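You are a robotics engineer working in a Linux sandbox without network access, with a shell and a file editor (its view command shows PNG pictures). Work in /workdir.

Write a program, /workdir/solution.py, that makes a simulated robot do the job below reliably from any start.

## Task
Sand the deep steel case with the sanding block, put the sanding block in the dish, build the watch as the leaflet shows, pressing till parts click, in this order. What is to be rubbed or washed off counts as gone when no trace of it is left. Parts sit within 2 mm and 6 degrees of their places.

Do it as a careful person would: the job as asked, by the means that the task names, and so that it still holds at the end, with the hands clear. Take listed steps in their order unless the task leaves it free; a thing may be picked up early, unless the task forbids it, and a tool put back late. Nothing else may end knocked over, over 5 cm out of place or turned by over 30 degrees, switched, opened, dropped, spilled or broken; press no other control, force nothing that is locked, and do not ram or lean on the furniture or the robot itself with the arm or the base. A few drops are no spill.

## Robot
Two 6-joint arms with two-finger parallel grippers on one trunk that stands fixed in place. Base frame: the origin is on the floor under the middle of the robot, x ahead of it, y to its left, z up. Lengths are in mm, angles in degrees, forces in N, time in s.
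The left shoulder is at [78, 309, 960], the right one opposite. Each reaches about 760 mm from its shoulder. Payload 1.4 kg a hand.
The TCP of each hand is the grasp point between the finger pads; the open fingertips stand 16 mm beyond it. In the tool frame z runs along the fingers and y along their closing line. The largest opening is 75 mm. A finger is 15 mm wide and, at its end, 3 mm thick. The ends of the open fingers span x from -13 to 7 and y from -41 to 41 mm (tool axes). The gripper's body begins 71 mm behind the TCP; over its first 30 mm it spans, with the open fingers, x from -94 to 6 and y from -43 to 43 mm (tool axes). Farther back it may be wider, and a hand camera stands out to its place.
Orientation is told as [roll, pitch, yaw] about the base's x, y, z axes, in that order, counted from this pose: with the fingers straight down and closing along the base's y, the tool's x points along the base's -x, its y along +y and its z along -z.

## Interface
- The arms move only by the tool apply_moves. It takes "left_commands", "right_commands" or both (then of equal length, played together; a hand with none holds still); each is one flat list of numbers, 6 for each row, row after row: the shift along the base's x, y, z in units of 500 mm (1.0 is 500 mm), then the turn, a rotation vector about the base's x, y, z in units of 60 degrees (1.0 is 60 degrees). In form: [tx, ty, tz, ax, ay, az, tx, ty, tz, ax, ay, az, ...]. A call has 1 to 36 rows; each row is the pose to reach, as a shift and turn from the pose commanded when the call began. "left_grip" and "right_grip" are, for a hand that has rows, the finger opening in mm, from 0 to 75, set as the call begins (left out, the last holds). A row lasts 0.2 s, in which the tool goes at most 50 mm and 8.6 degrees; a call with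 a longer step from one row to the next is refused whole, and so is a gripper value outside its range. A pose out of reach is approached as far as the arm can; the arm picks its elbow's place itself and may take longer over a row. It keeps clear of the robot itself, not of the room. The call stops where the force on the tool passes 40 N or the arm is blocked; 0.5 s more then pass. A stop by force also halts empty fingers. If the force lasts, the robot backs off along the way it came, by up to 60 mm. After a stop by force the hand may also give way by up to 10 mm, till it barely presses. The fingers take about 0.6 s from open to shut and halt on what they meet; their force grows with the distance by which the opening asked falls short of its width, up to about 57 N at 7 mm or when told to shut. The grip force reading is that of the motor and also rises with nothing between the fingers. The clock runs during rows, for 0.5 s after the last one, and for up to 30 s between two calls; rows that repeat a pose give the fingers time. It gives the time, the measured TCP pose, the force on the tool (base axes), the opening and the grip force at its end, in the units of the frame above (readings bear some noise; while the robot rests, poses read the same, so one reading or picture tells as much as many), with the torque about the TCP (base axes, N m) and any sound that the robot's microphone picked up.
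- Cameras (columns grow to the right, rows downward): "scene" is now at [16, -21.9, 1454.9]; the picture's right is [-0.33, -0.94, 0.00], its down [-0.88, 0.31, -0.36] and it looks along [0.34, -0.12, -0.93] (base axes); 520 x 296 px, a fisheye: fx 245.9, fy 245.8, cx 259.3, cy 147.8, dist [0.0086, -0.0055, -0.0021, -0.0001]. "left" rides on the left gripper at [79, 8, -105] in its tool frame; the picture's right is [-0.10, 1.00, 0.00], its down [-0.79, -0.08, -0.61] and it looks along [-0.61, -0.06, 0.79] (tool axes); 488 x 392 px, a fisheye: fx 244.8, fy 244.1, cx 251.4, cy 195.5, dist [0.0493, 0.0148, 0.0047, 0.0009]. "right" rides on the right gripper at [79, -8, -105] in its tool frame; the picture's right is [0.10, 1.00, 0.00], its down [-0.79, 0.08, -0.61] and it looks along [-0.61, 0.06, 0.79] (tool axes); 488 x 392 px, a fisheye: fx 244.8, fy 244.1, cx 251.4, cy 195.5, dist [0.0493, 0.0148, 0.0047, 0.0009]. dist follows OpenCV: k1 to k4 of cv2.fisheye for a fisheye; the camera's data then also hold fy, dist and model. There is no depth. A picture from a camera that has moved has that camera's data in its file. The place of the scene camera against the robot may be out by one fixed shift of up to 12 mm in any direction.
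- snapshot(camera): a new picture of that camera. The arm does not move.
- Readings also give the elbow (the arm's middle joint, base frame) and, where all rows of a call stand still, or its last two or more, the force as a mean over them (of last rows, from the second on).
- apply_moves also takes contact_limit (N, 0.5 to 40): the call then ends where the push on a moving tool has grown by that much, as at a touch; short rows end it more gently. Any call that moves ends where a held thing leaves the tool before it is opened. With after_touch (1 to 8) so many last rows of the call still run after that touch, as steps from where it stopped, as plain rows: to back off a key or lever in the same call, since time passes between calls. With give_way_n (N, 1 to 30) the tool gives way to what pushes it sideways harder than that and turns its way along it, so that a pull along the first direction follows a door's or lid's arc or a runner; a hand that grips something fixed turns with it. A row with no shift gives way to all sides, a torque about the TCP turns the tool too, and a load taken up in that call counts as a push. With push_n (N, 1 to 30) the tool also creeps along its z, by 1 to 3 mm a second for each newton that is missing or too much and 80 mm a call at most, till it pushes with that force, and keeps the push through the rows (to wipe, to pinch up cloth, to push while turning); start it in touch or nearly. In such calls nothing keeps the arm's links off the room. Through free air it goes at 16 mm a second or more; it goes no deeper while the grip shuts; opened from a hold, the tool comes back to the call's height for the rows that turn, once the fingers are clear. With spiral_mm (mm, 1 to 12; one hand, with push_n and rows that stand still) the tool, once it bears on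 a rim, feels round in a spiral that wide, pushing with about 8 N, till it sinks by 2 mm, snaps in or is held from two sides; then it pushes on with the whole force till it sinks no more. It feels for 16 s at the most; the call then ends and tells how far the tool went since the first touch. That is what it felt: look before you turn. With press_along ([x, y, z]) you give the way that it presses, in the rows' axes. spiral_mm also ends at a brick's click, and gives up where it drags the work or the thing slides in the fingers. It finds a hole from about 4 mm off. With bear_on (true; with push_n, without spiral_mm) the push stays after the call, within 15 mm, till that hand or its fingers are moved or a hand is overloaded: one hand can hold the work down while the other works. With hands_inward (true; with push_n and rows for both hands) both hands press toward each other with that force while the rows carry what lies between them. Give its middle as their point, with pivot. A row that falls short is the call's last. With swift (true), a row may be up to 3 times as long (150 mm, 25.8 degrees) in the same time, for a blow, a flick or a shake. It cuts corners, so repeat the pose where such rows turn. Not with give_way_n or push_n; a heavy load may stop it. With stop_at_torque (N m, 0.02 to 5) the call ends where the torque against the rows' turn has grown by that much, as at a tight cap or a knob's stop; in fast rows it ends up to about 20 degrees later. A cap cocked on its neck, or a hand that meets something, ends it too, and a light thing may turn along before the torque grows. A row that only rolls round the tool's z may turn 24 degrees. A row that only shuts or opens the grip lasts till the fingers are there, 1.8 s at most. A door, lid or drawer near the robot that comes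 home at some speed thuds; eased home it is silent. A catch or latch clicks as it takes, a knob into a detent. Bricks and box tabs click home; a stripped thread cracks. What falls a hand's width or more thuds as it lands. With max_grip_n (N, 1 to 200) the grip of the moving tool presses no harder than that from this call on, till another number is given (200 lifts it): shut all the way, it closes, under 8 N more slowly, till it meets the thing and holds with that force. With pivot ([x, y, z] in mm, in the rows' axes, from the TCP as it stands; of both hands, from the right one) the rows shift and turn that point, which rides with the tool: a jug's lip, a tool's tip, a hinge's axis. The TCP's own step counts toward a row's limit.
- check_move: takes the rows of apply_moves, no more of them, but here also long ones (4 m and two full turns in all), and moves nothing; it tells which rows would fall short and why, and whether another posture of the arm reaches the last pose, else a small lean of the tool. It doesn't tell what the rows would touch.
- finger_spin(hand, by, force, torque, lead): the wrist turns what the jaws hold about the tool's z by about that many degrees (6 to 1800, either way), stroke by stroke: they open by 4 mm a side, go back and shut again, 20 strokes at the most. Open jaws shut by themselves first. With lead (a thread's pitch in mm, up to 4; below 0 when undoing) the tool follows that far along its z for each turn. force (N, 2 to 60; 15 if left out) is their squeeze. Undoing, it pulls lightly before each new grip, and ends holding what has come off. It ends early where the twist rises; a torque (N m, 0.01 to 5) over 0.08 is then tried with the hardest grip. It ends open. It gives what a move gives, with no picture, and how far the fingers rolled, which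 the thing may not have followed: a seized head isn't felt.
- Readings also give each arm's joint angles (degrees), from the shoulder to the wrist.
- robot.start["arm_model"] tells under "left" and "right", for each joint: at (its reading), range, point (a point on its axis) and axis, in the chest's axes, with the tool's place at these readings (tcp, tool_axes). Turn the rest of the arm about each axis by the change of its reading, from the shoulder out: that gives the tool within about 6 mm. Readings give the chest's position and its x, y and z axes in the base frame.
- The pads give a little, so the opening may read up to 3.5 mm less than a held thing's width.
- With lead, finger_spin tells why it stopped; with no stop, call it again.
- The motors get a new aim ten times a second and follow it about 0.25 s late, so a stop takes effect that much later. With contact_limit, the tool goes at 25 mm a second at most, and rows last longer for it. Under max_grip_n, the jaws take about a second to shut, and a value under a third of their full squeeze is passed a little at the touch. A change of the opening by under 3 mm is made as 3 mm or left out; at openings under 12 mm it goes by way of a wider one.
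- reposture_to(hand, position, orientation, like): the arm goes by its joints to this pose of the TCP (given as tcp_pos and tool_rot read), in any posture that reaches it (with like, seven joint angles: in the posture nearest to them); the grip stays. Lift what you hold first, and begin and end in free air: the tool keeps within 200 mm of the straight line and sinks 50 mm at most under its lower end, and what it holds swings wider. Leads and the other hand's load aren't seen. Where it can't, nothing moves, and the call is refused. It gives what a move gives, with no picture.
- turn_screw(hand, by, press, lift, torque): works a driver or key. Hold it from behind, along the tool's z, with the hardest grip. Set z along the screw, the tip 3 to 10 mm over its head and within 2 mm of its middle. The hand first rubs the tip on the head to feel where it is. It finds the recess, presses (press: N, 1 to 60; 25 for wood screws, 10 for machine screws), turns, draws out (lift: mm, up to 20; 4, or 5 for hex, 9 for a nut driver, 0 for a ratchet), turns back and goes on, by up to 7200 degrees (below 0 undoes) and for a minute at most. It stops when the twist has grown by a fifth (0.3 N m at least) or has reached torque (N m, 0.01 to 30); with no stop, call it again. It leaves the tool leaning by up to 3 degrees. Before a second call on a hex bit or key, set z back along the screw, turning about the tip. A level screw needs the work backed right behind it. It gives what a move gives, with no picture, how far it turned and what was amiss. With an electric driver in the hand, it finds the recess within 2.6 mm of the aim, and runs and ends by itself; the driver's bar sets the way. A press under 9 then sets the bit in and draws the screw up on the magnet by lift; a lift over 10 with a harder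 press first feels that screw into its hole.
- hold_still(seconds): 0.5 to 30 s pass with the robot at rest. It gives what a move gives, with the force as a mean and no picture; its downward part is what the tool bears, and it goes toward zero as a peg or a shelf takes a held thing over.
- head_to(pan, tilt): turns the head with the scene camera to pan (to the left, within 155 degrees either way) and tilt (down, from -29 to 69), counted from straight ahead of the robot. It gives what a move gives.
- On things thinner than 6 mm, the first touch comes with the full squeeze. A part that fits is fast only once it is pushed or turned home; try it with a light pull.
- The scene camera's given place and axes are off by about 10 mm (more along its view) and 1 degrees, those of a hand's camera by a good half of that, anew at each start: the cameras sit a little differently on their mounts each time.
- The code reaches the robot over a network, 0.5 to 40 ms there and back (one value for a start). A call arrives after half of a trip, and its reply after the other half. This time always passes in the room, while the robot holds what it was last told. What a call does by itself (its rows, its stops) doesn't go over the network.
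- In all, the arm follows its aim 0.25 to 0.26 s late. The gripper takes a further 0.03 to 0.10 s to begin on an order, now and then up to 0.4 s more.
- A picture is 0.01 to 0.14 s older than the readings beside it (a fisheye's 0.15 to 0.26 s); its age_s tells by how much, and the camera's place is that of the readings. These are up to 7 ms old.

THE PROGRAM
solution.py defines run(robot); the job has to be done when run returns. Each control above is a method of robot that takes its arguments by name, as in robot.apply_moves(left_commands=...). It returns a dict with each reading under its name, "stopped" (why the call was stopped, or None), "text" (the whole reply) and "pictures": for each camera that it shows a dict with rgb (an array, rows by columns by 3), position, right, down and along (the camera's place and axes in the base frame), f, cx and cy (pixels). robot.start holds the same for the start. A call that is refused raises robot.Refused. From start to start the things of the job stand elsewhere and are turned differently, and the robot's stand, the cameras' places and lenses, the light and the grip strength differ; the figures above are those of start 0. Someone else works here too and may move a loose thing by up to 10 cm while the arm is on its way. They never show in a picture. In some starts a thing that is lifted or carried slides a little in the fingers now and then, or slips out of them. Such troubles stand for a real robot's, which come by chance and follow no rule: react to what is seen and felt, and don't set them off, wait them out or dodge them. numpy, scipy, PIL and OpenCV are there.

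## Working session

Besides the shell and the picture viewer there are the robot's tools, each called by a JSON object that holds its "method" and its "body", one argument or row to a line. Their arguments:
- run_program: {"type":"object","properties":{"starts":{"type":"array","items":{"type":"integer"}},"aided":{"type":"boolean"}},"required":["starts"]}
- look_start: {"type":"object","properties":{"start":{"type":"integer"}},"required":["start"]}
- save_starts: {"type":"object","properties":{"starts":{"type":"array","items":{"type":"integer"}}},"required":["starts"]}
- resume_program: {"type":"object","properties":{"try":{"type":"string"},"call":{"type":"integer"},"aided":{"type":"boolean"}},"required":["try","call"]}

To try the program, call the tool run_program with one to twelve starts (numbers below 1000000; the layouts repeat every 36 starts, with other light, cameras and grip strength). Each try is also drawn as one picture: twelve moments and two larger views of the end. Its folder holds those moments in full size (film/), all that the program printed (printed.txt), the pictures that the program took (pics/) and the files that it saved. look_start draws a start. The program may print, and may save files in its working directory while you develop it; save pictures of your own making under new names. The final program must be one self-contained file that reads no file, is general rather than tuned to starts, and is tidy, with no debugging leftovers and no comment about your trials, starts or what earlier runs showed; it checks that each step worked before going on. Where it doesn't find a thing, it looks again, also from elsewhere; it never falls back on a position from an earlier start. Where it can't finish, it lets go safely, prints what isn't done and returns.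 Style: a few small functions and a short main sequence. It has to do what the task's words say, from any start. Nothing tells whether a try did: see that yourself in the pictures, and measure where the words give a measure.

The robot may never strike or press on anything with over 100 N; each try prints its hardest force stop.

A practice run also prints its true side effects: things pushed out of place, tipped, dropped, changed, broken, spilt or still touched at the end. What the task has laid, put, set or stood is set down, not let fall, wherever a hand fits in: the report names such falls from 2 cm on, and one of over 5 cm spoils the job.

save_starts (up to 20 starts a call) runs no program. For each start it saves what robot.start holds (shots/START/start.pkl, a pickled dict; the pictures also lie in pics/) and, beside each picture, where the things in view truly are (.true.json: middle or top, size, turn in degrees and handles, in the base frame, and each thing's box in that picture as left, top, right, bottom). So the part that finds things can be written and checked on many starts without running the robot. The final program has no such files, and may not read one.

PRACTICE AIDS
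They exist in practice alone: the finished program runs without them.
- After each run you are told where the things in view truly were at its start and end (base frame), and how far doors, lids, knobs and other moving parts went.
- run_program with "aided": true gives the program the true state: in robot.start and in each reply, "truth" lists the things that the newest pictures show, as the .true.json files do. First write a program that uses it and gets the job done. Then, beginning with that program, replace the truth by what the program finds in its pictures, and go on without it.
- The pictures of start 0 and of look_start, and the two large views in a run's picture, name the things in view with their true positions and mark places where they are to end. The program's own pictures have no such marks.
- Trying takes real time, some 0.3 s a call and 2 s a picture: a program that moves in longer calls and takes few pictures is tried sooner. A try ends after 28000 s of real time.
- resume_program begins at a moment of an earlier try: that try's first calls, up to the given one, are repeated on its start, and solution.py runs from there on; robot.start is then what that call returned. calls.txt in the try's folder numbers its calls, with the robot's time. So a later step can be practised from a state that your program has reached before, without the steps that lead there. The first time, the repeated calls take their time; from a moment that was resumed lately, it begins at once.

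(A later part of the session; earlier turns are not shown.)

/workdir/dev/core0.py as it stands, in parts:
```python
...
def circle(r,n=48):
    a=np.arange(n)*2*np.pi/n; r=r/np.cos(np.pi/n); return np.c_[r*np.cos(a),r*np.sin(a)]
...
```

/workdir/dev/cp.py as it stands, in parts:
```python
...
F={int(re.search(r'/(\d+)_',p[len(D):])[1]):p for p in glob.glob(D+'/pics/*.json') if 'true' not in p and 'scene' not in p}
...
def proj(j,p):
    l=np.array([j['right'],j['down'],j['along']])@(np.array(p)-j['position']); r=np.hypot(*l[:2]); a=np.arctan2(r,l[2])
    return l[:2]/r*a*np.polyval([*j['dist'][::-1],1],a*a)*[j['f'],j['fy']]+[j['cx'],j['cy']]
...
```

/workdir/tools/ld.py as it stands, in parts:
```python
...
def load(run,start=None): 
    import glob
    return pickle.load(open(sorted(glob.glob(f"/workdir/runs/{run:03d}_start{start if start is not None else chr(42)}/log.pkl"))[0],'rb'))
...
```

{"method": "run_program", "body": {
  "starts": [384,385,386,387,388,389,390,391,392,393,394,395]
}}

```text
start 384: the program ran to its end; ended at 2439 s after 1783 calls; force stops 0; side effects: none; picture: runs/079_start384/film.png
truly, at the start (base frame, mm): sanding block middle [349.0, 115.0, 751.0], turned -127.0 degrees; deep steel case middle [472.0, 100.0, 768.0], turned -90.0 degrees; dish top [480.0, -125.0, 744.0], turned -90.0 degrees; movement ring middle [416.0, 302.0, 759.0], turned -120.0 degrees; dial movement middle [381.0, 241.0, 760.0], turned 170.0 degrees; domed watch glass middle [367.0, 330.0, 759.0], turned -120.0 degrees; fluted bezel middle [332.0, 269.0, 760.0], turned -120.0 degrees; buckle strap middle [321.0, -181.0, 742.0], turned 14.0 degrees; tail strap middle [347.0, -25.0, 759.0], turned -92.0 degrees; watch parts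 board middle [374.0, 285.0, 749.0], turned -120.0 degrees; strap rest middle [325.0, -25.0, 748.0], turned -92.0 degrees; dish middle [480.0, -125.0, 747.0], turned -90.0 degrees; red tin middle [390.0, -345.0, 752.0], turned -80.0 degrees; watch leaflet middle [655.0, 77.0, 873.0], turned -94.0 degrees; strap carton middle [510.0, -350.0, 749.0], turned -6.0 degrees
truly, at the end (base frame, mm): sanding block middle [481.0, -125.0, 755.0], turned -60.0 degrees; deep steel case middle [472.0, 101.0, 768.0], turned -89.0 degrees; dish top [480.0, -125.0, 744.0], turned -90.0 degrees; dial movement middle [470.0, 101.0, 768.0], turned -89.0 degrees; domed watch glass middle [470.0, 101.0, 774.0], turned -119.0 degrees; fluted bezel middle [470.0, 101.0, 775.0], turned -119.0 degrees; buckle strap middle [469.0, 167.0, 764.0], turned -90.0 degrees; tail strap middle [470.0, 20.0, 764.0], turned -90.0 degrees; parcel box left front ear middle [369.0, -442.0, 741.0], turned to -0.0 degrees (shut 90.0, open 0.0); red tin middle [390.0, -345.0, 752.0], turned -80.0 degrees; parcel box inner wall middle [321.0, -570.0, 741.0], turned to 0.0 degrees (shut 90.0, open 0.0); watch parts board middle [374.0, 286.0, 749.0], turned -120.0 degrees; parcel box wall top middle [346.0, -570.0, 741.0], turned to -0.0 degrees (shut 90.0, open 0.0); parcel box front wall middle [371.0, -570.0, 741.0], turned to -0.0 degrees (shut 90.0, open 0.0); parcel box left side middle [461.0, -442.0, 741.0], turned to 0.0 degrees (shut 90.0, open 0.0); strap carton middle [510.0, -350.0, 749.0], turned -6.0 degrees
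truly, parts that move: parcel box left front ear turns from 90 (shut) to 0 (open) degrees: -0 at the start, -0 to -0 on the way, -0 at the end; parcel box left side turns from 90 (shut) to 0 (open) degrees: 0 at the start, 0 to 0 on the way, 0 at the end; parcel box inner wall turns from 90 (shut) to 0 (open) degrees: 0 at the start, 0 to 0 on the way, 0 at the end; parcel box wall top turns from 90 (shut) to 0 (open) degrees: -0 at the start, -0 to -0 on the way, -0 at the end; parcel box front wall turns from 90 (shut) to 0 (open) degrees: -0 at the start, -0 to -0 on the way, -0 at the end; parcel box left back ear turns from 90 (shut) to 0 (open) degrees: 0 at the start, 0 to 0 on the way, 0 at the end

start 385: the program ran to its end; ended at 2328 s after 1720 calls; force stops 0; side effects: none; picture: runs/079_start385/film.png
truly, at the start (base frame, mm): sanding block middle [441.0, -62.0, 751.0], turned -70.0 degrees; deep steel case middle [522.0, 0.0, 768.0], turned -90.0 degrees; dish top [530.0, -225.0, 744.0], turned -90.0 degrees; movement ring middle [439.0, 250.0, 759.0], turned -107.0 degrees; dial movement middle [419.0, 183.0, 760.0], turned -177.0 degrees; domed watch glass middle [386.0, 267.0, 759.0], turned -107.0 degrees; fluted bezel middle [365.0, 200.0, 760.0], turned -107.0 degrees; buckle strap middle [342.0, -31.0, 742.0], turned 118.0 degrees; tail strap middle [410.0, -175.0, 759.0], turned -99.0 degrees; strap rest middle [388.0, -173.0, 748.0], turned -99.0 degrees; watch parts board middle [402.0, 225.0, 749.0], turned -107.0 degrees; dish middle [530.0, -225.0, 747.0], turned -90.0 degrees; red tin middle [440.0, -445.0, 752.0], turned -80.0 degrees; watch leaflet middle [736.0, -96.0, 873.0], turned -101.0 degrees
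truly, at the end (base frame, mm): sanding block middle [531.0, -227.0, 755.0], turned -90.0 degrees; deep steel case middle [523.0, 0.0, 768.0], turned -90.0 degrees; dish top [530.0, -225.0, 744.0], turned -90.0 degrees; dial movement middle [521.0, 0.0, 768.0], turned -90.0 degrees; domed watch glass middle [520.0, 0.0, 774.0], turned 133.0 degrees; fluted bezel middle [520.0, 0.0, 775.0], turned -107.0 degrees; buckle strap middle [519.0, 66.0, 764.0], turned -88.0 degrees; tail strap middle [521.0, -81.0, 764.0], turned -90.0 degrees; red tin middle [440.0, -445.0, 752.0], turned -80.0 degrees; parcel box left front ear middle [418.0, -542.0, 741.0], turned to -0.0 degrees (shut 90.0, open 0.0); watch parts board middle [402.0, 225.0, 749.0], turned -107.0 degrees; strap rest middle [388.0, -173.0, 748.0], turned -99.0 degrees; parcel box left side middle [511.0, -542.0, 741.0], turned to 0.0 degrees (shut 90.0, open 0.0); parcel box inner wall middle [371.0, -670.0, 741.0], turned to 0.0 degrees (shut 90.0, open 0.0); strap carton middle [560.0, -450.0, 749.0], turned -6.0 degrees; parcel box wall top middle [396.0, -670.0, 741.0], turned to -0.0 degrees (shut 90.0, open 0.0)
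truly, parts that move: parcel box left front ear turns from 90 (shut) to 0 (open) degrees: -0 at the start, -0 to -0 on the way, -0 at the end; parcel box left side turns from 90 (shut) to 0 (open) degrees: 0 at the start, 0 to 0 on the way, 0 at the end; parcel box inner wall turns from 90 (shut) to 0 (open) degrees: 0 at the start, 0 to 0 on the way, 0 at the end; parcel box wall top turns from 90 (shut) to 0 (open) degrees: -0 at the start, -0 to -0 on the way, -0 at the end; parcel box front wall turns from 90 (shut) to 0 (open) degrees: -0 at the start, -0 to -0 on the way, -0 at the end; parcel box left back ear turns from 90 (shut) to 0 (open) degrees: 0 at the start, 0 to 0 on the way, 0 at the end

start 386: the program ran to its end; ended at 2198 s after 1600 calls; force stops 0; side effects: none; picture: runs/079_start386/film.png
truly, at the start (base frame, mm): sanding block middle [398.0, -48.0, 751.0], turned 109.0 degrees; deep steel case middle [472.0, 50.0, 768.0], turned -90.0 degrees; dish top [480.0, -175.0, 744.0], turned -90.0 degrees; movement ring middle [414.0, 274.0, 759.0], turned -93.0 degrees; dial movement middle [411.0, 204.0, 760.0], turned -163.0 degrees; domed watch glass middle [358.0, 276.0, 759.0], turned -93.0 degrees; fluted bezel middle [355.0, 207.0, 760.0], turned -93.0 degrees; buckle strap middle [308.0, -22.0, 742.0], turned -2.0 degrees; tail strap middle [369.0, -161.0, 759.0], turned -75.0 degrees; watch parts board middle [385.0, 240.0, 749.0], turned -93.0 degrees; strap rest middle [348.0, -167.0, 748.0], turned -75.0 degrees; dish middle [480.0, -175.0, 747.0], turned -90.0 degrees; red tin middle [390.0, -395.0, 752.0], turned -80.0 degrees; watch leaflet middle [688.0, -28.0, 873.0], turned -99.0 degrees
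truly, at the end (base frame, mm): sanding block middle [481.0, -179.0, 755.0], turned 90.0 degrees; deep steel case middle [472.0, 49.0, 768.0], turned -89.0 degrees; dish top [480.0, -175.0, 744.0], turned -90.0 degrees; dial movement middle [470.0, 49.0, 768.0], turned -90.0 degrees; domed watch glass middle [470.0, 49.0, 774.0], turned 53.0 degrees; fluted bezel middle [470.0, 49.0, 775.0], turned -91.0 degrees; buckle strap middle [469.0, 116.0, 764.0], turned -89.0 degrees; tail strap middle [471.0, -32.0, 764.0], turned -89.0 degrees; red tin middle [390.0, -395.0, 752.0], turned -80.0 degrees; parcel box left front ear middle [369.0, -492.0, 741.0], turned to -0.0 degrees (shut 90.0, open 0.0); parcel box left side middle [461.0, -492.0, 741.0], turned to 0.0 degrees (shut 90.0, open 0.0); parcel box inner wall middle [322.0, -620.0, 741.0], turned to 0.0 degrees (shut 90.0, open 0.0); watch parts board middle [385.0, 240.0, 749.0], turned -93.0 degrees; parcel box wall top middle [346.0, -620.0, 741.0], turned to -0.0 degrees (shut 90.0, open 0.0); parcel box front wall middle [371.0, -620.0, 741.0], turned to -0.0 degrees (shut 90.0, open 0.0); strap carton middle [510.0, -400.0, 749.0], turned -6.0 degrees
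truly, parts that move: parcel box left front ear turns from 90 (shut) to 0 (open) degrees: -0 at the start, -0 to -0 on the way, -0 at the end; parcel box left side turns from 90 (shut) to 0 (open) degrees: 0 at the start, 0 to 0 on the way, 0 at the end; parcel box inner wall turns from 90 (shut) to 0 (open) degrees: 0 at the start, 0 to 0 on the way, 0 at the end; parcel box wall top turns from 90 (shut) to 0 (open) degrees: -0 at the start, -0 to -0 on the way, -0 at the end; parcel box front wall turns from 90 (shut) to 0 (open) degrees: -0 at the start, -0 to -0 on the way, -0 at the end; parcel box left back ear turns from 90 (shut) to 0 (open) degrees: 0 at the start, 0 to 0 on the way, 0 at the end

start 387: the program ran to its end; ended at 2581 s after 1923 calls; force stops 0; side effects: none; picture: runs/079_start387/film.png
truly, at the start (base frame, mm): sanding block middle [452.0, 82.0, 751.0], turned 67.0 degrees; deep steel case middle [572.0, 50.0, 768.0], turned -90.0 degrees; dish top [580.0, -175.0, 744.0], turned -90.0 degrees; movement ring middle [485.0, 283.0, 759.0], turned -98.0 degrees; dial movement middle [475.0, 214.0, 760.0], turned -168.0 degrees; domed watch glass middle [429.0, 291.0, 759.0], turned -98.0 degrees; fluted bezel middle [420.0, 221.0, 760.0], turned -98.0 degrees; buckle strap middle [450.0, -55.0, 742.0], turned -179.0 degrees; tail strap middle [457.0, -155.0, 759.0], turned -95.0 degrees; strap rest middle [435.0, -154.0, 748.0], turned -95.0 degrees; watch parts board middle [452.0, 252.0, 749.0], turned -98.0 degrees; dish middle [580.0, -175.0, 747.0], turned -90.0 degrees; red tin middle [490.0, -395.0, 752.0], turned -80.0 degrees
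truly, at the end (base frame, mm): sanding block middle [580.0, -174.0, 755.0], turned -30.0 degrees; deep steel case middle [573.0, 50.0, 768.0], turned -91.0 degrees; dish top [580.0, -175.0, 744.0], turned -90.0 degrees; dial movement middle [571.0, 50.0, 768.0], turned -90.0 degrees; domed watch glass middle [570.0, 50.0, 774.0], turned -158.0 degrees; fluted bezel middle [570.0, 50.0, 775.0], turned -9.0 degrees; buckle strap middle [570.0, 117.0, 764.0], turned -89.0 degrees; tail strap middle [570.0, -31.0, 764.0], turned -90.0 degrees; parcel box left front ear middle [468.0, -492.0, 741.0], turned to -0.0 degrees (shut 90.0, open 0.0); red tin middle [490.0, -395.0, 752.0], turned -80.0 degrees; watch parts board middle [452.0, 252.0, 749.0], turned -98.0 degrees; parcel box inner wall middle [421.0, -620.0, 741.0], turned to 0.0 degrees (shut 90.0, open 0.0); parcel box wall top middle [446.0, -620.0, 741.0], turned to -0.0 degrees (shut 90.0, open 0.0); parcel box front wall middle [471.0, -620.0, 741.0], turned to -0.0 degrees (shut 90.0, open 0.0); parcel box left side middle [561.0, -492.0, 741.0], turned to 0.0 degrees (shut 90.0, open 0.0); strap rest middle [435.0, -154.0, 748.0], turned -95.0 degrees
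truly, parts that move: parcel box left front ear turns from 90 (shut) to 0 (open) degrees: -0 at the start, -0 to -0 on the way, -0 at the end; parcel box inner wall turns from 90 (shut) to 0 (open) degrees: 0 at the start, 0 to 0 on the way, 0 at the end; parcel box wall top turns from 90 (shut) to 0 (open) degrees: -0 at the start, -0 to -0 on the way, -0 at the end; parcel box front wall turns from 90 (shut) to 0 (open) degrees: -0 at the start, -0 to -0 on the way, -0 at the end; parcel box left side turns from 90 (shut) to 0 (open) degrees: 0 at the start, 0 to 0 on the way, 0 at the end; parcel box left back ear turns from 90 (shut) to 0 (open) degrees: 0 at the start, 0 to 0 on the way, 0 at the end; parcel box left lid wing turns from 90 (shut) to 0 (open) degrees: 0 at the start, 0 to 0 on the way, 0 at the end

start 388: the program ran to its end; ended at 3390 s after 2203 calls; force stops 0; side effects: none; picture: runs/079_start388/film.png
truly, at the start (base frame, mm): sanding block middle [380.0, -42.0, 751.0], turned -71.0 degrees; deep steel case middle [522.0, -50.0, 768.0], turned -90.0 degrees; dish top [530.0, -275.0, 744.0], turned -90.0 degrees; movement ring middle [460.0, 176.0, 759.0], turned -71.0 degrees; dial movement middle [483.0, 110.0, 760.0], turned -141.0 degrees; domed watch glass middle [407.0, 158.0, 759.0], turned -71.0 degrees; fluted bezel middle [430.0, 91.0, 760.0], turned -71.0 degrees; buckle strap middle [401.0, -139.0, 742.0], turned -82.0 degrees; tail strap middle [408.0, -245.0, 759.0], turned -76.0 degrees; watch parts board middle [445.0, 134.0, 749.0], turned -71.0 degrees; strap rest middle [387.0, -252.0, 748.0], turned -76.0 degrees; dish middle [530.0, -275.0, 747.0], turned -90.0 degrees; red tin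 middle [440.0, -495.0, 752.0], turned -80.0 degrees
truly, at the end (base frame, mm): sanding block middle [531.0, -277.0, 755.0], turned -90.0 degrees; deep steel case middle [522.0, -49.0, 768.0], turned -90.0 degrees; dish top [530.0, -275.0, 744.0], turned -90.0 degrees; dial movement middle [520.0, -49.0, 768.0], turned -90.0 degrees; domed watch glass middle [520.0, -49.0, 774.0], turned -70.0 degrees; fluted bezel middle [520.0, -49.0, 775.0], turned -65.0 degrees; buckle strap middle [520.0, 17.0, 764.0], turned -91.0 degrees; tail strap middle [520.0, -130.0, 764.0], turned -90.0 degrees; red tin middle [440.0, -495.0, 752.0], turned -80.0 degrees; strap rest middle [387.0, -252.0, 748.0], turned -76.0 degrees; parcel box left front ear middle [419.0, -592.0, 741.0], turned to -0.0 degrees (shut 90.0, open 0.0); dish middle [530.0, -275.0, 747.0], turned -90.0 degrees; strap carton middle [560.0, -500.0, 749.0], turned -6.0 degrees; parcel box left side middle [512.0, -592.0, 741.0], turned to 0.0 degrees (shut 90.0, open 0.0); parcel box inner wall middle [372.0, -720.0, 741.0], turned to 0.0 degrees (shut 90.0, open 0.0); parcel box wall top middle [396.0, -720.0, 741.0], turned to -0.0 degrees (shut 90.0, open 0.0)
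truly, parts that move: parcel box left front ear turns from 90 (shut) to 0 (open) degrees: -0 at the start, -0 to -0 on the way, -0 at the end; parcel box left side turns from 90 (shut) to 0 (open) degrees: 0 at the start, 0 to 0 on the way, 0 at the end; parcel box inner wall turns from 90 (shut) to 0 (open) degrees: 0 at the start, 0 to 0 on the way, 0 at the end; parcel box left back ear turns from 90 (shut) to 0 (open) degrees: 0 at the start, 0 to 0 on the way, 0 at the end; parcel box wall top turns from 90 (shut) to 0 (open) degrees: -0 at the start, -0 to -0 on the way, -0 at the end
the tail strap slipped out
the tail strap is not to be seen
the tail strap is not to be seen
the tail strap is not to be seen
no hold on the tail strap serves
the fingers missed the tail strap
the right arm does not get to its place
the right arm can't reach

start 389: the program ran to its end; ended at 4098 s after 3088 calls; force stops 0; side effects: none; picture: runs/079_start389/film.png
truly, at the start (base frame, mm): sanding block middle [365.0, 54.0, 751.0], turned -28.0 degrees; deep steel case middle [472.0, 50.0, 768.0], turned -90.0 degrees; dish top [480.0, -175.0, 744.0], turned -90.0 degrees; movement ring middle [462.0, 301.0, 759.0], turned -82.0 degrees; dial movement middle [472.0, 232.0, 760.0], turned -152.0 degrees; domed watch glass middle [407.0, 293.0, 759.0], turned -82.0 degrees; fluted bezel middle [417.0, 224.0, 760.0], turned -82.0 degrees; buckle strap middle [461.0, -130.0, 756.0], turned -173.0 degrees; tail strap middle [343.0, -136.0, 759.0], turned -90.0 degrees; strap rest middle [321.0, -137.0, 748.0], turned -90.0 degrees; dish middle [480.0, -175.0, 747.0], turned -90.0 degrees; watch parts board middle [440.0, 262.0, 749.0], turned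 -82.0 degrees; red tin middle [390.0, -395.0, 752.0], turned -80.0 degrees
truly, at the end (base frame, mm): sanding block middle [477.0, -178.0, 755.0], turned 91.0 degrees; deep steel case middle [472.0, 49.0, 768.0], turned -91.0 degrees; dish top [483.0, -174.0, 744.0], turned -90.0 degrees; dial movement middle [470.0, 49.0, 768.0], turned -91.0 degrees; domed watch glass middle [470.0, 50.0, 774.0], turned 157.0 degrees; fluted bezel middle [470.0, 50.0, 775.0], turned 127.0 degrees; buckle strap middle [471.0, 116.0, 764.0], turned -91.0 degrees; tail strap middle [468.0, -31.0, 764.0], turned -91.0 degrees; red tin middle [390.0, -395.0, 752.0], turned -80.0 degrees; parcel box left front ear middle [369.0, -492.0, 741.0], turned to -0.0 degrees (shut 90.0, open 0.0); parcel box inner wall middle [322.0, -620.0, 741.0], turned to 0.0 degrees (shut 90.0, open 0.0); parcel box left side middle [461.0, -492.0, 741.0], turned to 0.0 degrees (shut 90.0, open 0.0); parcel box wall top middle [346.0, -620.0, 741.0], turned to -0.0 degrees (shut 90.0, open 0.0); parcel box front wall middle [371.0, -620.0, 741.0], turned to -0.0 degrees (shut 90.0, open 0.0); watch parts board middle [440.0, 262.0, 749.0], turned -82.0 degrees; strap carton middle [510.0, -400.0, 749.0], turned -6.0 degrees
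truly, parts that move: parcel box left front ear turns from 90 (shut) to 0 (open) degrees: -0 at the start, -0 to -0 on the way, -0 at the end; parcel box left side turns from 90 (shut) to 0 (open) degrees: 0 at the start, 0 to 0 on the way, 0 at the end; parcel box inner wall turns from 90 (shut) to 0 (open) degrees: 0 at the start, 0 to 0 on the way, 0 at the end; parcel box wall top turns from 90 (shut) to 0 (open) degrees: -0 at the start, -0 to -0 on the way, -0 at the end; parcel box front wall turns from 90 (shut) to 0 (open) degrees: -0 at the start, -0 to -0 on the way, -0 at the end; parcel box left back ear turns from 90 (shut) to 0 (open) degrees: 0 at the start, 0 to 0 on the way, 0 at the end
the right arm does not get to its place
the left arm does not get to its place

start 390: the program ran to its end; ended at 2181 s after 1684 calls; force stops 0; side effects: none; picture: runs/079_start390/film.png
truly, at the start (base frame, mm): sanding block middle [550.0, 212.0, 751.0], turned -146.0 degrees; deep steel case middle [522.0, -50.0, 768.0], turned -90.0 degrees; dish top [530.0, -275.0, 744.0], turned -90.0 degrees; movement ring middle [435.0, 160.0, 759.0], turned -95.0 degrees; dial movement middle [429.0, 90.0, 760.0], turned -165.0 degrees; domed watch glass middle [379.0, 164.0, 759.0], turned -95.0 degrees; fluted bezel middle [373.0, 95.0, 760.0], turned -95.0 degrees; buckle strap middle [436.0, -19.0, 742.0], turned -89.0 degrees; tail strap middle [426.0, -171.0, 759.0], turned -64.0 degrees; watch parts board middle [404.0, 127.0, 749.0], turned -95.0 degrees; strap rest middle [406.0, -182.0, 748.0], turned -64.0 degrees; dish middle [530.0, -275.0, 747.0], turned -90.0 degrees; watch leaflet middle [721.0, -70.0, 873.0], turned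 -97.0 degrees; red tin middle [440.0, -495.0, 752.0], turned -80.0 degrees
truly, at the end (base frame, mm): sanding block middle [530.0, -271.0, 755.0], turned -90.0 degrees; deep steel case middle [523.0, -50.0, 768.0], turned -90.0 degrees; dish top [530.0, -275.0, 744.0], turned -90.0 degrees; dial movement middle [520.0, -50.0, 768.0], turned -92.0 degrees; domed watch glass middle [520.0, -50.0, 774.0], turned -97.0 degrees; fluted bezel middle [520.0, -50.0, 775.0], turned -95.0 degrees; buckle strap middle [522.0, 17.0, 764.0], turned -92.0 degrees; tail strap middle [520.0, -131.0, 764.0], turned -90.0 degrees; red tin middle [440.0, -495.0, 752.0], turned -80.0 degrees; parcel box left front ear middle [419.0, -592.0, 741.0], turned to -0.0 degrees (shut 90.0, open 0.0); strap rest middle [406.0, -182.0, 748.0], turned -64.0 degrees; parcel box left side middle [512.0, -592.0, 741.0], turned to 0.0 degrees (shut 90.0, open 0.0); strap carton middle [560.0, -500.0, 749.0], turned -6.0 degrees; dish middle [530.0, -275.0, 747.0], turned -90.0 degrees; watch parts board middle [403.0, 127.0, 749.0], turned -95.0 degrees; parcel box inner wall middle [372.0, -720.0, 741.0], turned to 0.0 degrees (shut 90.0, open 0.0)
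truly, parts that move: parcel box left front ear turns from 90 (shut) to 0 (open) degrees: -0 at the start, -0 to -0 on the way, -0 at the end; parcel box left side turns from 90 (shut) to 0 (open) degrees: 0 at the start, 0 to 0 on the way, 0 at the end; parcel box left back ear turns from 90 (shut) to 0 (open) degrees: 0 at the start, 0 to 0 on the way, 0 at the end; parcel box inner wall turns from 90 (shut) to 0 (open) degrees: 0 at the start, 0 to 0 on the way, 0 at the end; parcel box left lid wing turns from 90 (shut) to 0 (open) degrees: 0 at the start, 0 to 0 on the way, 0 at the end
the left arm can't keep the block on the rim

start 391: the program ran to its end; ended at 2146 s after 1592 calls; force stops 1, the hardest at 40 N; side effects: none; picture: runs/079_start391/film.png
truly, at the start (base frame, mm): sanding block middle [295.0, 171.0, 751.0], turned 47.0 degrees; deep steel case middle [422.0, 100.0, 768.0], turned -90.0 degrees; dish top [426.0, -95.0, 744.0], turned -165.0 degrees; movement ring middle [368.0, 322.0, 759.0], turned -91.0 degrees; dial movement middle [367.0, 252.0, 760.0], turned -161.0 degrees; domed watch glass middle [312.0, 323.0, 759.0], turned -91.0 degrees; fluted bezel middle [311.0, 253.0, 760.0], turned -91.0 degrees; buckle strap middle [262.0, 28.0, 755.0], turned 125.0 degrees; tail strap middle [331.0, -18.0, 759.0], turned -88.0 degrees; strap rest middle [309.0, -19.0, 748.0], turned -88.0 degrees; watch parts board middle [339.0, 288.0, 749.0], turned -91.0 degrees; dish middle [426.0, -95.0, 747.0], turned -165.0 degrees; red tin middle [340.0, -345.0, 752.0], turned -80.0 degrees; watch leaflet middle [649.0, 86.0, 873.0], turned -75.0 degrees; strap carton middle [460.0, -350.0, 749.0], turned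 -6.0 degrees
truly, at the end (base frame, mm): sanding block middle [424.0, -94.0, 755.0], turned -16.0 degrees; deep steel case middle [422.0, 100.0, 768.0], turned -90.0 degrees; dish top [426.0, -95.0, 744.0], turned -165.0 degrees; dial movement middle [420.0, 99.0, 768.0], turned -89.0 degrees; domed watch glass middle [420.0, 100.0, 774.0], turned 119.0 degrees; fluted bezel middle [420.0, 100.0, 775.0], turned -90.0 degrees; buckle strap middle [421.0, 166.0, 764.0], turned -91.0 degrees; tail strap middle [421.0, 19.0, 764.0], turned -90.0 degrees; parcel box left front ear middle [319.0, -442.0, 741.0], turned to -0.0 degrees (shut 90.0, open 0.0); red tin middle [340.0, -345.0, 752.0], turned -80.0 degrees; watch parts board middle [339.0, 288.0, 749.0], turned -91.0 degrees; parcel box inner wall middle [271.0, -570.0, 741.0], turned to 0.0 degrees (shut 90.0, open 0.0); parcel box wall top middle [296.0, -570.0, 741.0], turned to -0.0 degrees (shut 90.0, open 0.0); parcel box front wall middle [321.0, -570.0, 741.0], turned to -0.0 degrees (shut 90.0, open 0.0); parcel box left side middle [411.0, -442.0, 741.0], turned to 0.0 degrees (shut 90.0, open 0.0); parcel box middle [412.0, -570.0, 741.0], turned -90.0 degrees
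truly, parts that move: parcel box left front ear turns from 90 (shut) to 0 (open) degrees: -0 at the start, -0 to -0 on the way, -0 at the end; parcel box left side turns from 90 (shut) to 0 (open) degrees: 0 at the start, 0 to 0 on the way, 0 at the end; parcel box wall top turns from 90 (shut) to 0 (open) degrees: -0 at the start, -0 to -0 on the way, -0 at the end; parcel box front wall turns from 90 (shut) to 0 (open) degrees: -0 at the start, -0 to -0 on the way, -0 at the end; parcel box inner wall turns from 90 (shut) to 0 (open) degrees: 0 at the start, 0 to 0 on the way, 0 at the end; parcel box left back ear turns from 90 (shut) to 0 (open) degrees: 0 at the start, 0 to 0 on the way, 0 at the end
the left arm can't keep the block on the rim

start 392: the program ran to its end; ended at 2282 s after 1683 calls; force stops 0; side effects: none; picture: runs/079_start392/film.png
truly, at the start (base frame, mm): sanding block middle [280.0, -110.0, 751.0], turned -155.0 degrees; deep steel case middle [422.0, -100.0, 768.0], turned -90.0 degrees; dish top [430.0, -325.0, 744.0], turned -90.0 degrees; movement ring middle [395.0, 139.0, 759.0], turned -70.0 degrees; dial movement middle [419.0, 74.0, 760.0], turned -140.0 degrees; domed watch glass middle [343.0, 120.0, 759.0], turned -70.0 degrees; fluted bezel middle [367.0, 54.0, 760.0], turned -70.0 degrees; buckle strap middle [217.0, -399.0, 742.0], turned 179.0 degrees; tail strap middle [316.0, -329.0, 759.0], turned -101.0 degrees; watch parts board middle [381.0, 97.0, 749.0], turned -70.0 degrees; strap rest middle [294.0, -325.0, 748.0], turned -101.0 degrees; dish middle [430.0, -325.0, 747.0], turned -90.0 degrees; watch leaflet middle [617.0, -68.0, 873.0], turned -96.0 degrees; red tin middle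 [340.0, -545.0, 752.0], turned -80.0 degrees
truly, at the end (base frame, mm): sanding block middle [430.0, -326.0, 755.0], turned -150.0 degrees; deep steel case middle [421.0, -100.0, 768.0], turned -92.0 degrees; dish top [430.0, -325.0, 744.0], turned -90.0 degrees; movement ring middle [419.0, -100.0, 767.0], turned -70.0 degrees; dial movement middle [419.0, -100.0, 768.0], turned -91.0 degrees; domed watch glass middle [419.0, -100.0, 774.0], turned 169.0 degrees; fluted bezel middle [419.0, -100.0, 775.0], turned -71.0 degrees; buckle strap middle [422.0, -34.0, 764.0], turned -93.0 degrees; tail strap middle [418.0, -181.0, 764.0], turned -90.0 degrees; strap rest middle [294.0, -325.0, 748.0], turned -101.0 degrees; red tin middle [340.0, -545.0, 752.0], turned -80.0 degrees; dish middle [430.0, -325.0, 747.0], turned -90.0 degrees; parcel box left front ear middle [318.0, -642.0, 741.0], turned to -0.0 degrees (shut 90.0, open 0.0); strap carton middle [460.0, -550.0, 749.0], turned -6.0 degrees; parcel box left side middle [411.0, -642.0, 741.0], turned to 0.0 degrees (shut 90.0, open 0.0); parcel box left back ear middle [501.0, -642.0, 741.0], turned to 0.0 degrees (shut 90.0, open 0.0)
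truly, parts that move: parcel box left front ear turns from 90 (shut) to 0 (open) degrees: -0 at the start, -0 to -0 on the way, -0 at the end; parcel box left side turns from 90 (shut) to 0 (open) degrees: 0 at the start, 0 to 0 on the way, 0 at the end; parcel box left back ear turns from 90 (shut) to 0 (open) degrees: 0 at the start, 0 to 0 on the way, 0 at the end
the tail strap slipped out

start 393: the program ran to its end; ended at 2885 s after 1985 calls; force stops 0; side effects: none; picture: runs/079_start393/film.png
truly, at the start (base frame, mm): sanding block middle [287.0, -17.0, 751.0], turned 163.0 degrees; deep steel case middle [422.0, 50.0, 768.0], turned -90.0 degrees; dish top [430.0, -175.0, 744.0], turned -90.0 degrees; movement ring middle [357.0, 224.0, 759.0], turned -94.0 degrees; dial movement middle [352.0, 155.0, 760.0], turned -164.0 degrees; domed watch glass middle [302.0, 228.0, 759.0], turned -94.0 degrees; fluted bezel middle [297.0, 159.0, 760.0], turned -94.0 degrees; buckle strap middle [381.0, -145.0, 749.0], turned 90.0 degrees; tail strap middle [312.0, -162.0, 759.0], turned -95.0 degrees; strap rest middle [290.0, -162.0, 748.0], turned -95.0 degrees; watch parts board middle [327.0, 191.0, 749.0], turned -94.0 degrees; dish middle [430.0, -175.0, 747.0], turned -90.0 degrees; watch leaflet middle [620.0, -96.0, 873.0], turned -96.0 degrees; red tin middle [340.0, -395.0, 752.0], turned -80.0 degrees; strap carton middle [460.0, -400.0, 749.0], turned -6.0 degrees
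truly, at the end (base frame, mm): sanding block middle [433.0, -177.0, 755.0], turned -91.0 degrees; deep steel case middle [422.0, 50.0, 768.0], turned -89.0 degrees; dish top [433.0, -175.0, 744.0], turned -91.0 degrees; dial movement middle [420.0, 51.0, 768.0], turned -89.0 degrees; domed watch glass middle [420.0, 50.0, 774.0], turned 147.0 degrees; fluted bezel middle [420.0, 50.0, 775.0], turned -95.0 degrees; buckle strap middle [419.0, 117.0, 764.0], turned -90.0 degrees; tail strap middle [420.0, -31.0, 764.0], turned -90.0 degrees; red tin middle [340.0, -395.0, 752.0], turned -80.0 degrees; parcel box left front ear middle [319.0, -492.0, 741.0], turned to -0.0 degrees (shut 90.0, open 0.0); parcel box left side middle [411.0, -492.0, 741.0], turned to 0.0 degrees (shut 90.0, open 0.0); parcel box inner wall middle [272.0, -620.0, 741.0], turned to 0.0 degrees (shut 90.0, open 0.0); parcel box wall top middle [296.0, -620.0, 741.0], turned to -0.0 degrees (shut 90.0, open 0.0); strap carton middle [460.0, -400.0, 749.0], turned -6.0 degrees; parcel box front wall middle [321.0, -620.0, 741.0], turned to -0.0 degrees (shut 90.0, open 0.0); watch parts board middle [327.0, 192.0, 749.0], turned -94.0 degrees
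truly, parts that move: parcel box left front ear turns from 90 (shut) to 0 (open) degrees: -0 at the start, -0 to -0 on the way, -0 at the end; parcel box left side turns from 90 (shut) to 0 (open) degrees: 0 at the start, 0 to 0 on the way, 0 at the end; parcel box inner wall turns from 90 (shut) to 0 (open) degrees: 0 at the start, 0 to 0 on the way, 0 at the end; parcel box wall top turns from 90 (shut) to 0 (open) degrees: -0 at the start, -0 to -0 on the way, -0 at the end; parcel box front wall turns from 90 (shut) to 0 (open) degrees: -0 at the start, -0 to -0 on the way, -0 at the end; parcel box left back ear turns from 90 (shut) to 0 (open) degrees: 0 at the start, 0 to 0 on the way, 0 at the end
the fingers missed the buckle strap
the fingers missed the buckle strap

start 394: the program ran to its end; ended at 2346 s after 1668 calls; force stops 0; side effects: none; picture: runs/079_start394/film.png
truly, at the start (base frame, mm): sanding block middle [388.0, -50.0, 751.0], turned -174.0 degrees; deep steel case middle [472.0, -50.0, 768.0], turned -90.0 degrees; dish top [480.0, -275.0, 744.0], turned -90.0 degrees; movement ring middle [407.0, 160.0, 759.0], turned -89.0 degrees; dial movement middle [409.0, 90.0, 760.0], turned -159.0 degrees; domed watch glass middle [351.0, 159.0, 759.0], turned -89.0 degrees; fluted bezel middle [353.0, 89.0, 760.0], turned -89.0 degrees; buckle strap middle [375.0, -336.0, 742.0], turned 27.0 degrees; tail strap middle [358.0, -176.0, 759.0], turned -73.0 degrees; strap rest middle [337.0, -184.0, 748.0], turned -73.0 degrees; dish middle [480.0, -275.0, 747.0], turned -90.0 degrees; watch leaflet middle [653.0, -148.0, 873.0], turned -94.0 degrees; red tin middle [390.0, -495.0, 752.0], turned -80.0 degrees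; watch parts board middle [380.0, 124.0, 749.0], turned -89.0 degrees; strap carton middle [510.0, -500.0, 749.0], turned -6.0 degrees
truly, at the end (base frame, mm): sanding block middle [480.0, -273.0, 755.0], turned 90.0 degrees; deep steel case middle [472.0, -51.0, 768.0], turned -90.0 degrees; dish top [480.0, -275.0, 744.0], turned -90.0 degrees; movement ring middle [470.0, -50.0, 767.0], turned -56.0 degrees; dial movement middle [470.0, -50.0, 768.0], turned -83.0 degrees; fluted bezel middle [470.0, -51.0, 775.0], turned 151.0 degrees; buckle strap middle [470.0, 16.0, 764.0], turned -90.0 degrees; tail strap middle [471.0, -132.0, 764.0], turned -89.0 degrees; red tin middle [390.0, -495.0, 752.0], turned -80.0 degrees; parcel box left front ear middle [368.0, -592.0, 741.0], turned to -0.0 degrees (shut 90.0, open 0.0); strap rest middle [338.0, -183.0, 748.0], turned -73.0 degrees; strap carton middle [510.0, -500.0, 749.0], turned -6.0 degrees; dish middle [480.0, -275.0, 747.0], turned -90.0 degrees; parcel box left side middle [461.0, -592.0, 741.0], turned to 0.0 degrees (shut 90.0, open 0.0); parcel box inner wall middle [321.0, -720.0, 741.0], turned to 0.0 degrees (shut 90.0, open 0.0); parcel box wall top middle [346.0, -720.0, 741.0], turned to -0.0 degrees (shut 90.0, open 0.0)
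truly, parts that move: parcel box left front ear turns from 90 (shut) to 0 (open) degrees: -0 at the start, -0 to -0 on the way, -0 at the end; parcel box left side turns from 90 (shut) to 0 (open) degrees: 0 at the start, 0 to 0 on the way, 0 at the end; parcel box inner wall turns from 90 (shut) to 0 (open) degrees: 0 at the start, 0 to 0 on the way, 0 at the end; parcel box left back ear turns from 90 (shut) to 0 (open) degrees: 0 at the start, 0 to 0 on the way, 0 at the end; parcel box wall top turns from 90 (shut) to 0 (open) degrees: -0 at the start, -0 to -0 on the way, -0 at the end

start 395: the program ran to its end; ended at 2315 s after 1679 calls; force stops 0; side effects: none; picture: runs/079_start395/film.png
truly, at the start (base frame, mm): sanding block middle [436.0, 54.0, 751.0], turned 78.0 degrees; deep steel case middle [522.0, 100.0, 768.0], turned -90.0 degrees; dish top [530.0, -125.0, 744.0], turned -90.0 degrees; movement ring middle [568.0, 330.0, 759.0], turned -105.0 degrees; dial movement middle [550.0, 263.0, 760.0], turned -175.0 degrees; domed watch glass middle [514.0, 345.0, 759.0], turned -105.0 degrees; fluted bezel middle [496.0, 277.0, 760.0], turned -105.0 degrees; buckle strap middle [316.0, -74.0, 742.0], turned -111.0 degrees; tail strap middle [413.0, -167.0, 759.0], turned -88.0 degrees; strap rest middle [391.0, -169.0, 748.0], turned -88.0 degrees; dish middle [530.0, -125.0, 747.0], turned -90.0 degrees; red tin middle [440.0, -345.0, 752.0], turned -80.0 degrees; watch parts board middle [532.0, 304.0, 749.0], turned -105.0 degrees
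truly, at the end (base frame, mm): sanding block middle [529.0, -126.0, 755.0], turned 60.0 degrees; deep steel case middle [522.0, 99.0, 768.0], turned -90.0 degrees; dish top [530.0, -125.0, 744.0], turned -90.0 degrees; dial movement middle [520.0, 99.0, 768.0], turned -90.0 degrees; domed watch glass middle [520.0, 99.0, 774.0], turned -105.0 degrees; fluted bezel middle [520.0, 99.0, 775.0], turned -44.0 degrees; buckle strap middle [522.0, 166.0, 764.0], turned -93.0 degrees; tail strap middle [519.0, 18.0, 764.0], turned -90.0 degrees; parcel box left front ear middle [419.0, -442.0, 741.0], turned to -0.0 degrees (shut 90.0, open 0.0); red tin middle [440.0, -345.0, 752.0], turned -80.0 degrees; parcel box inner wall middle [371.0, -570.0, 741.0], turned to 0.0 degrees (shut 90.0, open 0.0); parcel box wall top middle [396.0, -570.0, 741.0], turned to -0.0 degrees (shut 90.0, open 0.0); parcel box front wall middle [421.0, -570.0, 741.0], turned to -0.0 degrees (shut 90.0, open 0.0); parcel box left side middle [511.0, -442.0, 741.0], turned to 0.0 degrees (shut 90.0, open 0.0); strap rest middle [391.0, -170.0, 748.0], turned -88.0 degrees; watch parts board middle [532.0, 304.0, 749.0], turned -105.0 degrees
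truly, parts that move: parcel box left front ear turns from 90 (shut) to 0 (open) degrees: -0 at the start, -0 to -0 on the way, -0 at the end; parcel box inner wall turns from 90 (shut) to 0 (open) degrees: 0 at the start, 0 to 0 on the way, 0 at the end; parcel box wall top turns from 90 (shut) to 0 (open) degrees: -0 at the start, -0 to -0 on the way, -0 at the end; parcel box left side turns from 90 (shut) to 0 (open) degrees: 0 at the start, 0 to 0 on the way, 0 at the end; parcel box front wall turns from 90 (shut) to 0 (open) degrees: -0 at the start, -0 to -0 on the way, -0 at the end; parcel box left back ear turns from 90 (shut) to 0 (open) degrees: 0 at the start, 0 to 0 on the way, 0 at the end; parcel box left lid wing turns from 90 (shut) to 0 (open) degrees: 0 at the start, 0 to 0 on the way, 0 at the end
```

```bash
cd /workdir; ls runs/079_start394 runs/079_start394/film; sed -n 1,40p dev/cp.py; grep -n "snap\|heard\|click" runs/079_start394/calls.txt | head -20
```

```text
runs/079_start394:
calls.txt
film
film.png
pics
printed.txt
solution.py

runs/079_start394/film:
00_0s.png
01_60s.png
02_148s.png
03_232s.png
04_357s.png
05_545s.png
06_830s.png
07_1023s.png
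08_1259s.png
09_1553s.png
10_1915s.png
11_2346s.png
# cp.py RUN START list T0 T1 | cp.py RUN START full|tip|x,y,z scale size cols call call ... : pictures of a clean run
import sys,glob,json,re,cv2,numpy as np
run,st=int(sys.argv[1]),int(sys.argv[2]); D=f'/workdir/runs/{run:03d}_start{st}'
T={int(l.split()[0]):float(l.split()[1]) for l in open(D+'/calls.txt') if l[0].isdigit()}
F={int(re.search(r'/(\d+)_',p[len(D):])[1]):p for p in glob.glob(D+'/pics/*.json') if 'true' not in p and 'scene' not in p}
C=[int(l.split()[0]) for l in open(D+'/calls.txt') if 'snapshot' in l]; F=dict(zip(C,[F[k] for k in sorted(F) if k]))
def proj(j,p):
    l=np.array([j['right'],j['down'],j['along']])@(np.array(p)-j['position']); r=np.hypot(*l[:2]); a=np.arctan2(r,l[2])
    return l[:2]/r*a*np.polyval([*j['dist'][::-1],1],a*a)*[j['f'],j['fy']]+[j['cx'],j['cy']]
def tip(j): return np.array(j['position'])+144*np.array(j['along'])-11*np.array(j['down'])
if sys.argv[3]=='list':
    for n in sorted(F):
        if float(sys.argv[4])<=T.get(n,0)<=float(sys.argv[5]): j=json.load(open(F[n])); print(n,F[n].split('_')[-1][0],int(T.get(n,0)),*np.round(tip(j)).astype(int),end=' | ')
    sys.exit()
mode,scale,size,cols=sys.argv[3],float(sys.argv[4]),int(sys.argv[5]),int(sys.argv[6]); ims=[]
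for n in map(int,sys.argv[7:]):
    j=json.load(open(F[n])); im=cv2.resize(cv2.imread(F[n][:-4]+'png'),None,fx=scale,fy=scale,interpolation=cv2.INTER_CUBIC)
    if mode!='full':
        c=proj(j,tip(j) if mode=='tip' else list(map(float,mode.split(',')))); im=cv2.getRectSubPix(im,(int(2*size*scale),int(1.6*size*scale)),tuple(map(float,np.clip(c,0,[487,391])*scale)))
    im=(255*(im[::-1,::-1]/255.)**.8).astype(np.uint8).copy(); cv2.putText(im,f'{n} {int(T.get(n,0))}s',(3,14),0,.5,(0,0,255),1); ims.append(im)
while len(ims)%cols: ims.append(0*ims[0])
cv2.imwrite('/workdir/v/a.png',np.vstack([np.hstack(ims[k:k+cols]) for k in range(0,len(ims),cols)]))
9:9 28.9 s snapshot
14:14 34.9 s snapshot
19:19 43.9 s snapshot
24:24 51.4 s snapshot
34:34 79.4 s snapshot
40:40 92.0 s snapshot
45:45 100.6 s snapshot
50:50 109.3 s snapshot
55:55 147.6 s snapshot
61:61 155.5 s snapshot
67:67 162.6 s snapshot
71:71 167.2 s snapshot
77:77 178.6 s snapshot
83:83 185.2 s snapshot
89:89 191.8 s snapshot
137:137 253.8 s snapshot
143:143 260.2 s snapshot
149:149 266.6 s snapshot
197:197 332.9 s snapshot
203:203 339.6 s snapshot
```

View /workdir/runs/079_start394/film.png

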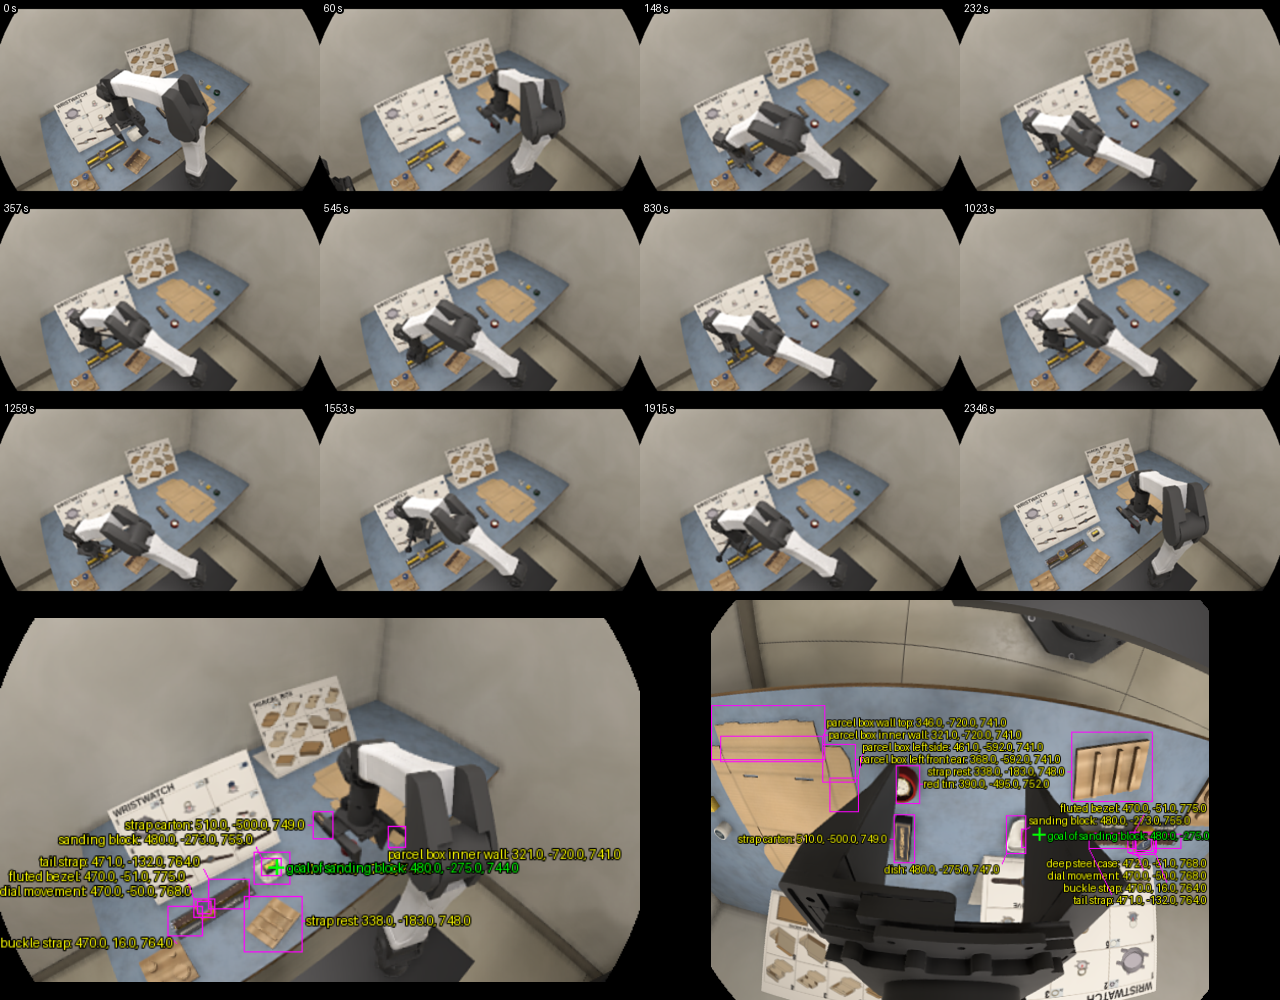

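```bash
cd /workdir && python3 dev/cp.py 79 394 list 1150 2400; echo; cat dev/rp2.py; cat dev/x4.py
```

```text
863 r 1179 457 -48 798 | 869 r 1186 458 -48 792 | 875 r 1193 459 -47 786 | 923 r 1253 458 -24 800 | 929 r 1259 457 -24 794 | 935 r 1266 459 -23 787 | 983 r 1329 458 -23 803 | 989 r 1335 457 -23 795 | 995 r 1342 459 -25 787 | 1044 r 1413 495 -53 825 | 1049 r 1422 478 -273 794 | 1055 r 1429 482 -274 760 | 1061 r 1436 481 -274 751 | 1070 r 1451 465 -273 870 | 1079 l 1473 408 156 787 | 1085 l 1480 406 154 766 | 1091 l 1487 406 155 760 | 1095 l 1491 405 156 777 | 1102 l 1505 472 -57 792 | 1108 l 1511 470 -58 786 | 1114 l 1517 469 -57 782 | 1119 l 1522 468 -55 803 | 1129 r 1554 493 -74 829 | 1134 r 1561 491 -40 804 | 1139 r 1569 409 107 795 | 1145 r 1576 408 108 778 | 1155 r 1587 409 108 770 | 1159 r 1592 409 107 788 | 1166 r 1604 469 -34 795 | 1172 r 1611 471 -33 790 | 1178 r 1618 472 -32 786 | 1184 r 1624 470 -32 786 | 1189 r 1629 469 -34 807 | 1195 r 1642 489 -70 827 | 1200 r 1649 490 -41 803 | 1205 r 1657 349 179 798 | 1211 r 1664 348 180 779 | 1221 r 1675 348 180 773 | 1225 r 1680 348 179 788 | 1231 r 1691 471 -37 790 | 1237 r 1697 472 -36 792 | 1243 r 1703 473 -36 786 | 1248 r 1709 472 -37 807 | 1254 r 1720 469 -39 793 | 1260 r 1727 469 -41 790 | 1266 r 1733 470 -42 787 | 1278 r 1755 349 108 793 | 1284 r 1763 347 111 776 | 1294 r 1775 349 111 768 | 1300 r 1782 350 108 770 | 1306 r 1788 350 108 772 | 1316 r 1800 347 110 770 | 1320 r 1804 347 108 785 | 1326 r 1816 467 -38 788 | 1332 r 1823 470 -40 792 | 1346 r 1839 469 -39 783 | 1356 r 1851 470 -39 784 | 1361 r 1857 469 -40 805 | 1366 r 1864 470 -39 793 | 1372 r 1870 470 -41 793 | 1382 r 1882 470 -40 788 | 1393 r 1898 490 -39 804 | 1398 r 1907 469 -40 790 | 1404 r 1913 470 -40 787 | 1410 r 1920 470 -40 778 | 1423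 r 1940 492 -41 806 | 1429 r 1968 384 -329 787 | 1435 r 1990 384 -333 750 | 1441 r 1996 384 -331 744 | 1446 r 2003 378 -334 756 | 1453 r 2031 355 -38 791 | 1459 r 2039 354 -34 753 | 1465 r 2045 357 -36 746 | 1475 r 2067 358 -34 792 | 1481 r 2076 357 -33 755 | 1487 r 2083 357 -33 747 | 1492 r 2089 352 -28 758 | 1499 r 2102 468 25 797 | 1505 r 2108 470 26 786 | 1519 r 2125 470 22 780 | 1524 r 2130 469 22 802 | 1529 r 2141 490 -36 802 | 1534 r 2149 466 -14 815 | 1539 r 2158 471 -23 790 | 1545 r 2164 472 -22 785 | 1551 r 2170 471 -21 781 | 1562 r 2185 489 -35 803 | 1568 r 2200 356 -162 788 | 1574 r 2209 359 -163 769 | 1580 r 2216 359 -163 761 | 1585 r 2222 359 -169 773 | 1591 r 2233 473 -118 793 | 1597 r 2239 472 -121 782 | 1611 r 2257 473 -119 773 | 1617 r 2264 472 -118 774 | 1622 r 2270 470 -119 794 | 1627 r 2281 492 -38 807 | 1632 r 2288 493 -157 821 | 1637 r 2295 476 -57 793 | 1643 r 2302 474 -54 785 | 1649 r 2309 474 -54 779 | 1659 r 2323 467 -268 869 | 1664 r 2332 493 -40 805 | 
# replay of a clean run's pictures from its saved start: Replay(run,start).feed(call,width)
exec(open('/workdir/dev/rp.py').read())
class Replay:
    def __init__(s,run,st):
        S=pickle.load(open(f'/workdir/shots/{st}/start.pkl','rb')); s.b=Bench(type('R',(),{'start':S})); s.F=clean_pics(run,st)
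        s.L=[dict(side=a.side,read=a.read,pic=S['pictures'][a.side]) for a in s.b.arms]
    def feed(s,n,width): return feed(s.b,s.L,s.F[n],width)
    def pick(s,n,thing,width):
        arm,v=s.feed(n,width); fits=[]
        for g in thing.grips:
            for lean in LEANS:
                p=arm.pose@inv(g@fingertips(0,lean))
                if tilt_of(p)<9: fits.append(v.fit(thing.close_up,v.vote(thing.close_up,p,[]),(2,2,2.5,5,5,2),(5,3,2,2)))
        arm.load,arm.held=thing,inv(arm.pose)@best_of(fits).pose
exec(open('/workdir/dev/rp2.py').read())
R=Replay(76,378); b=R.b
def rel(T): 
    r=inv(b.holder.pose)@T; return f'{r1(r[:3,3])} yaw {r1(yaw_of(r))} up {r1(r[:2,2]*57)}'
for n in sorted(R.F):
    if n<50 or 1810<n<1899:
        arm,v=R.feed(n,75 if n<50 or n in(1813,1818,1846,1876) else 38 if n<1876 else 30)
        if n>50: print(n,b.case in v.things,rel(b.case.pose))
    elif n==1899: R.pick(n,b.tail,20.5)
    elif 1899<n<=1931:
        arm,v=R.feed(n,20.5); print(n,b.holder in v.things,'strap',rel(b.tail.pose),'far',r1(carry(inv(b.holder.pose)@b.tail.pose,(100,0,0))),'tip',r1(carry(inv(arm.held),TIP)),'lean',r1(lean_of(inv(arm.held))),'roll in hand',r1(arm.held[1,2]*57),'yaw',r1(arm.held[1,0]*57))
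```

```bash
cd /workdir && python3 - <<'E'
import sys,glob,json,re,cv2,numpy as np
sys.argv=['x','79','394','list','0','0']
src=open('dev/cp.py').read().split("if sys.argv[3]=='list'")[0]
exec(src)
ims=[]
for n in (1189,1195,1200,1231,1248,1254,1266,1326,1361,1366,1393,1423,1529,1562,1627,1664):
    j=json.load(open(F[n])); im=cv2.imread(F[n][:-4]+'png')
    # find blue blob
    b=(im[...,0].astype(int)-im[...,2]>35)&(im.sum(2)<330)
    c=proj(j,(470,-40,778))
    m=np.zeros(b.shape,np.uint8); cv2.circle(m,(int(c[0]),int(c[1])),45,1,-1)
    ys,xs=np.nonzero(b&(m>0)); c=np.array([np.median(xs),np.median(ys)]) if len(xs)>50 else c
    s=3; big=cv2.resize(im,None,fx=s,fy=s,interpolation=cv2.INTER_CUBIC)
    t=cv2.getRectSubPix(big,(330,300),tuple(map(float,c*s)))[::-1,::-1]; t=(255*(t/255.)**.8).astype(np.uint8).copy(); cv2.putText(t,f'{n}',(3,14),0,.5,(0,0,255),1); ims.append(t)
cv2.imwrite('v/a.png',np.vstack([np.hstack(ims[k:k+4]) for k in range(0,16,4)]))
E
```

```text
(no output)
```

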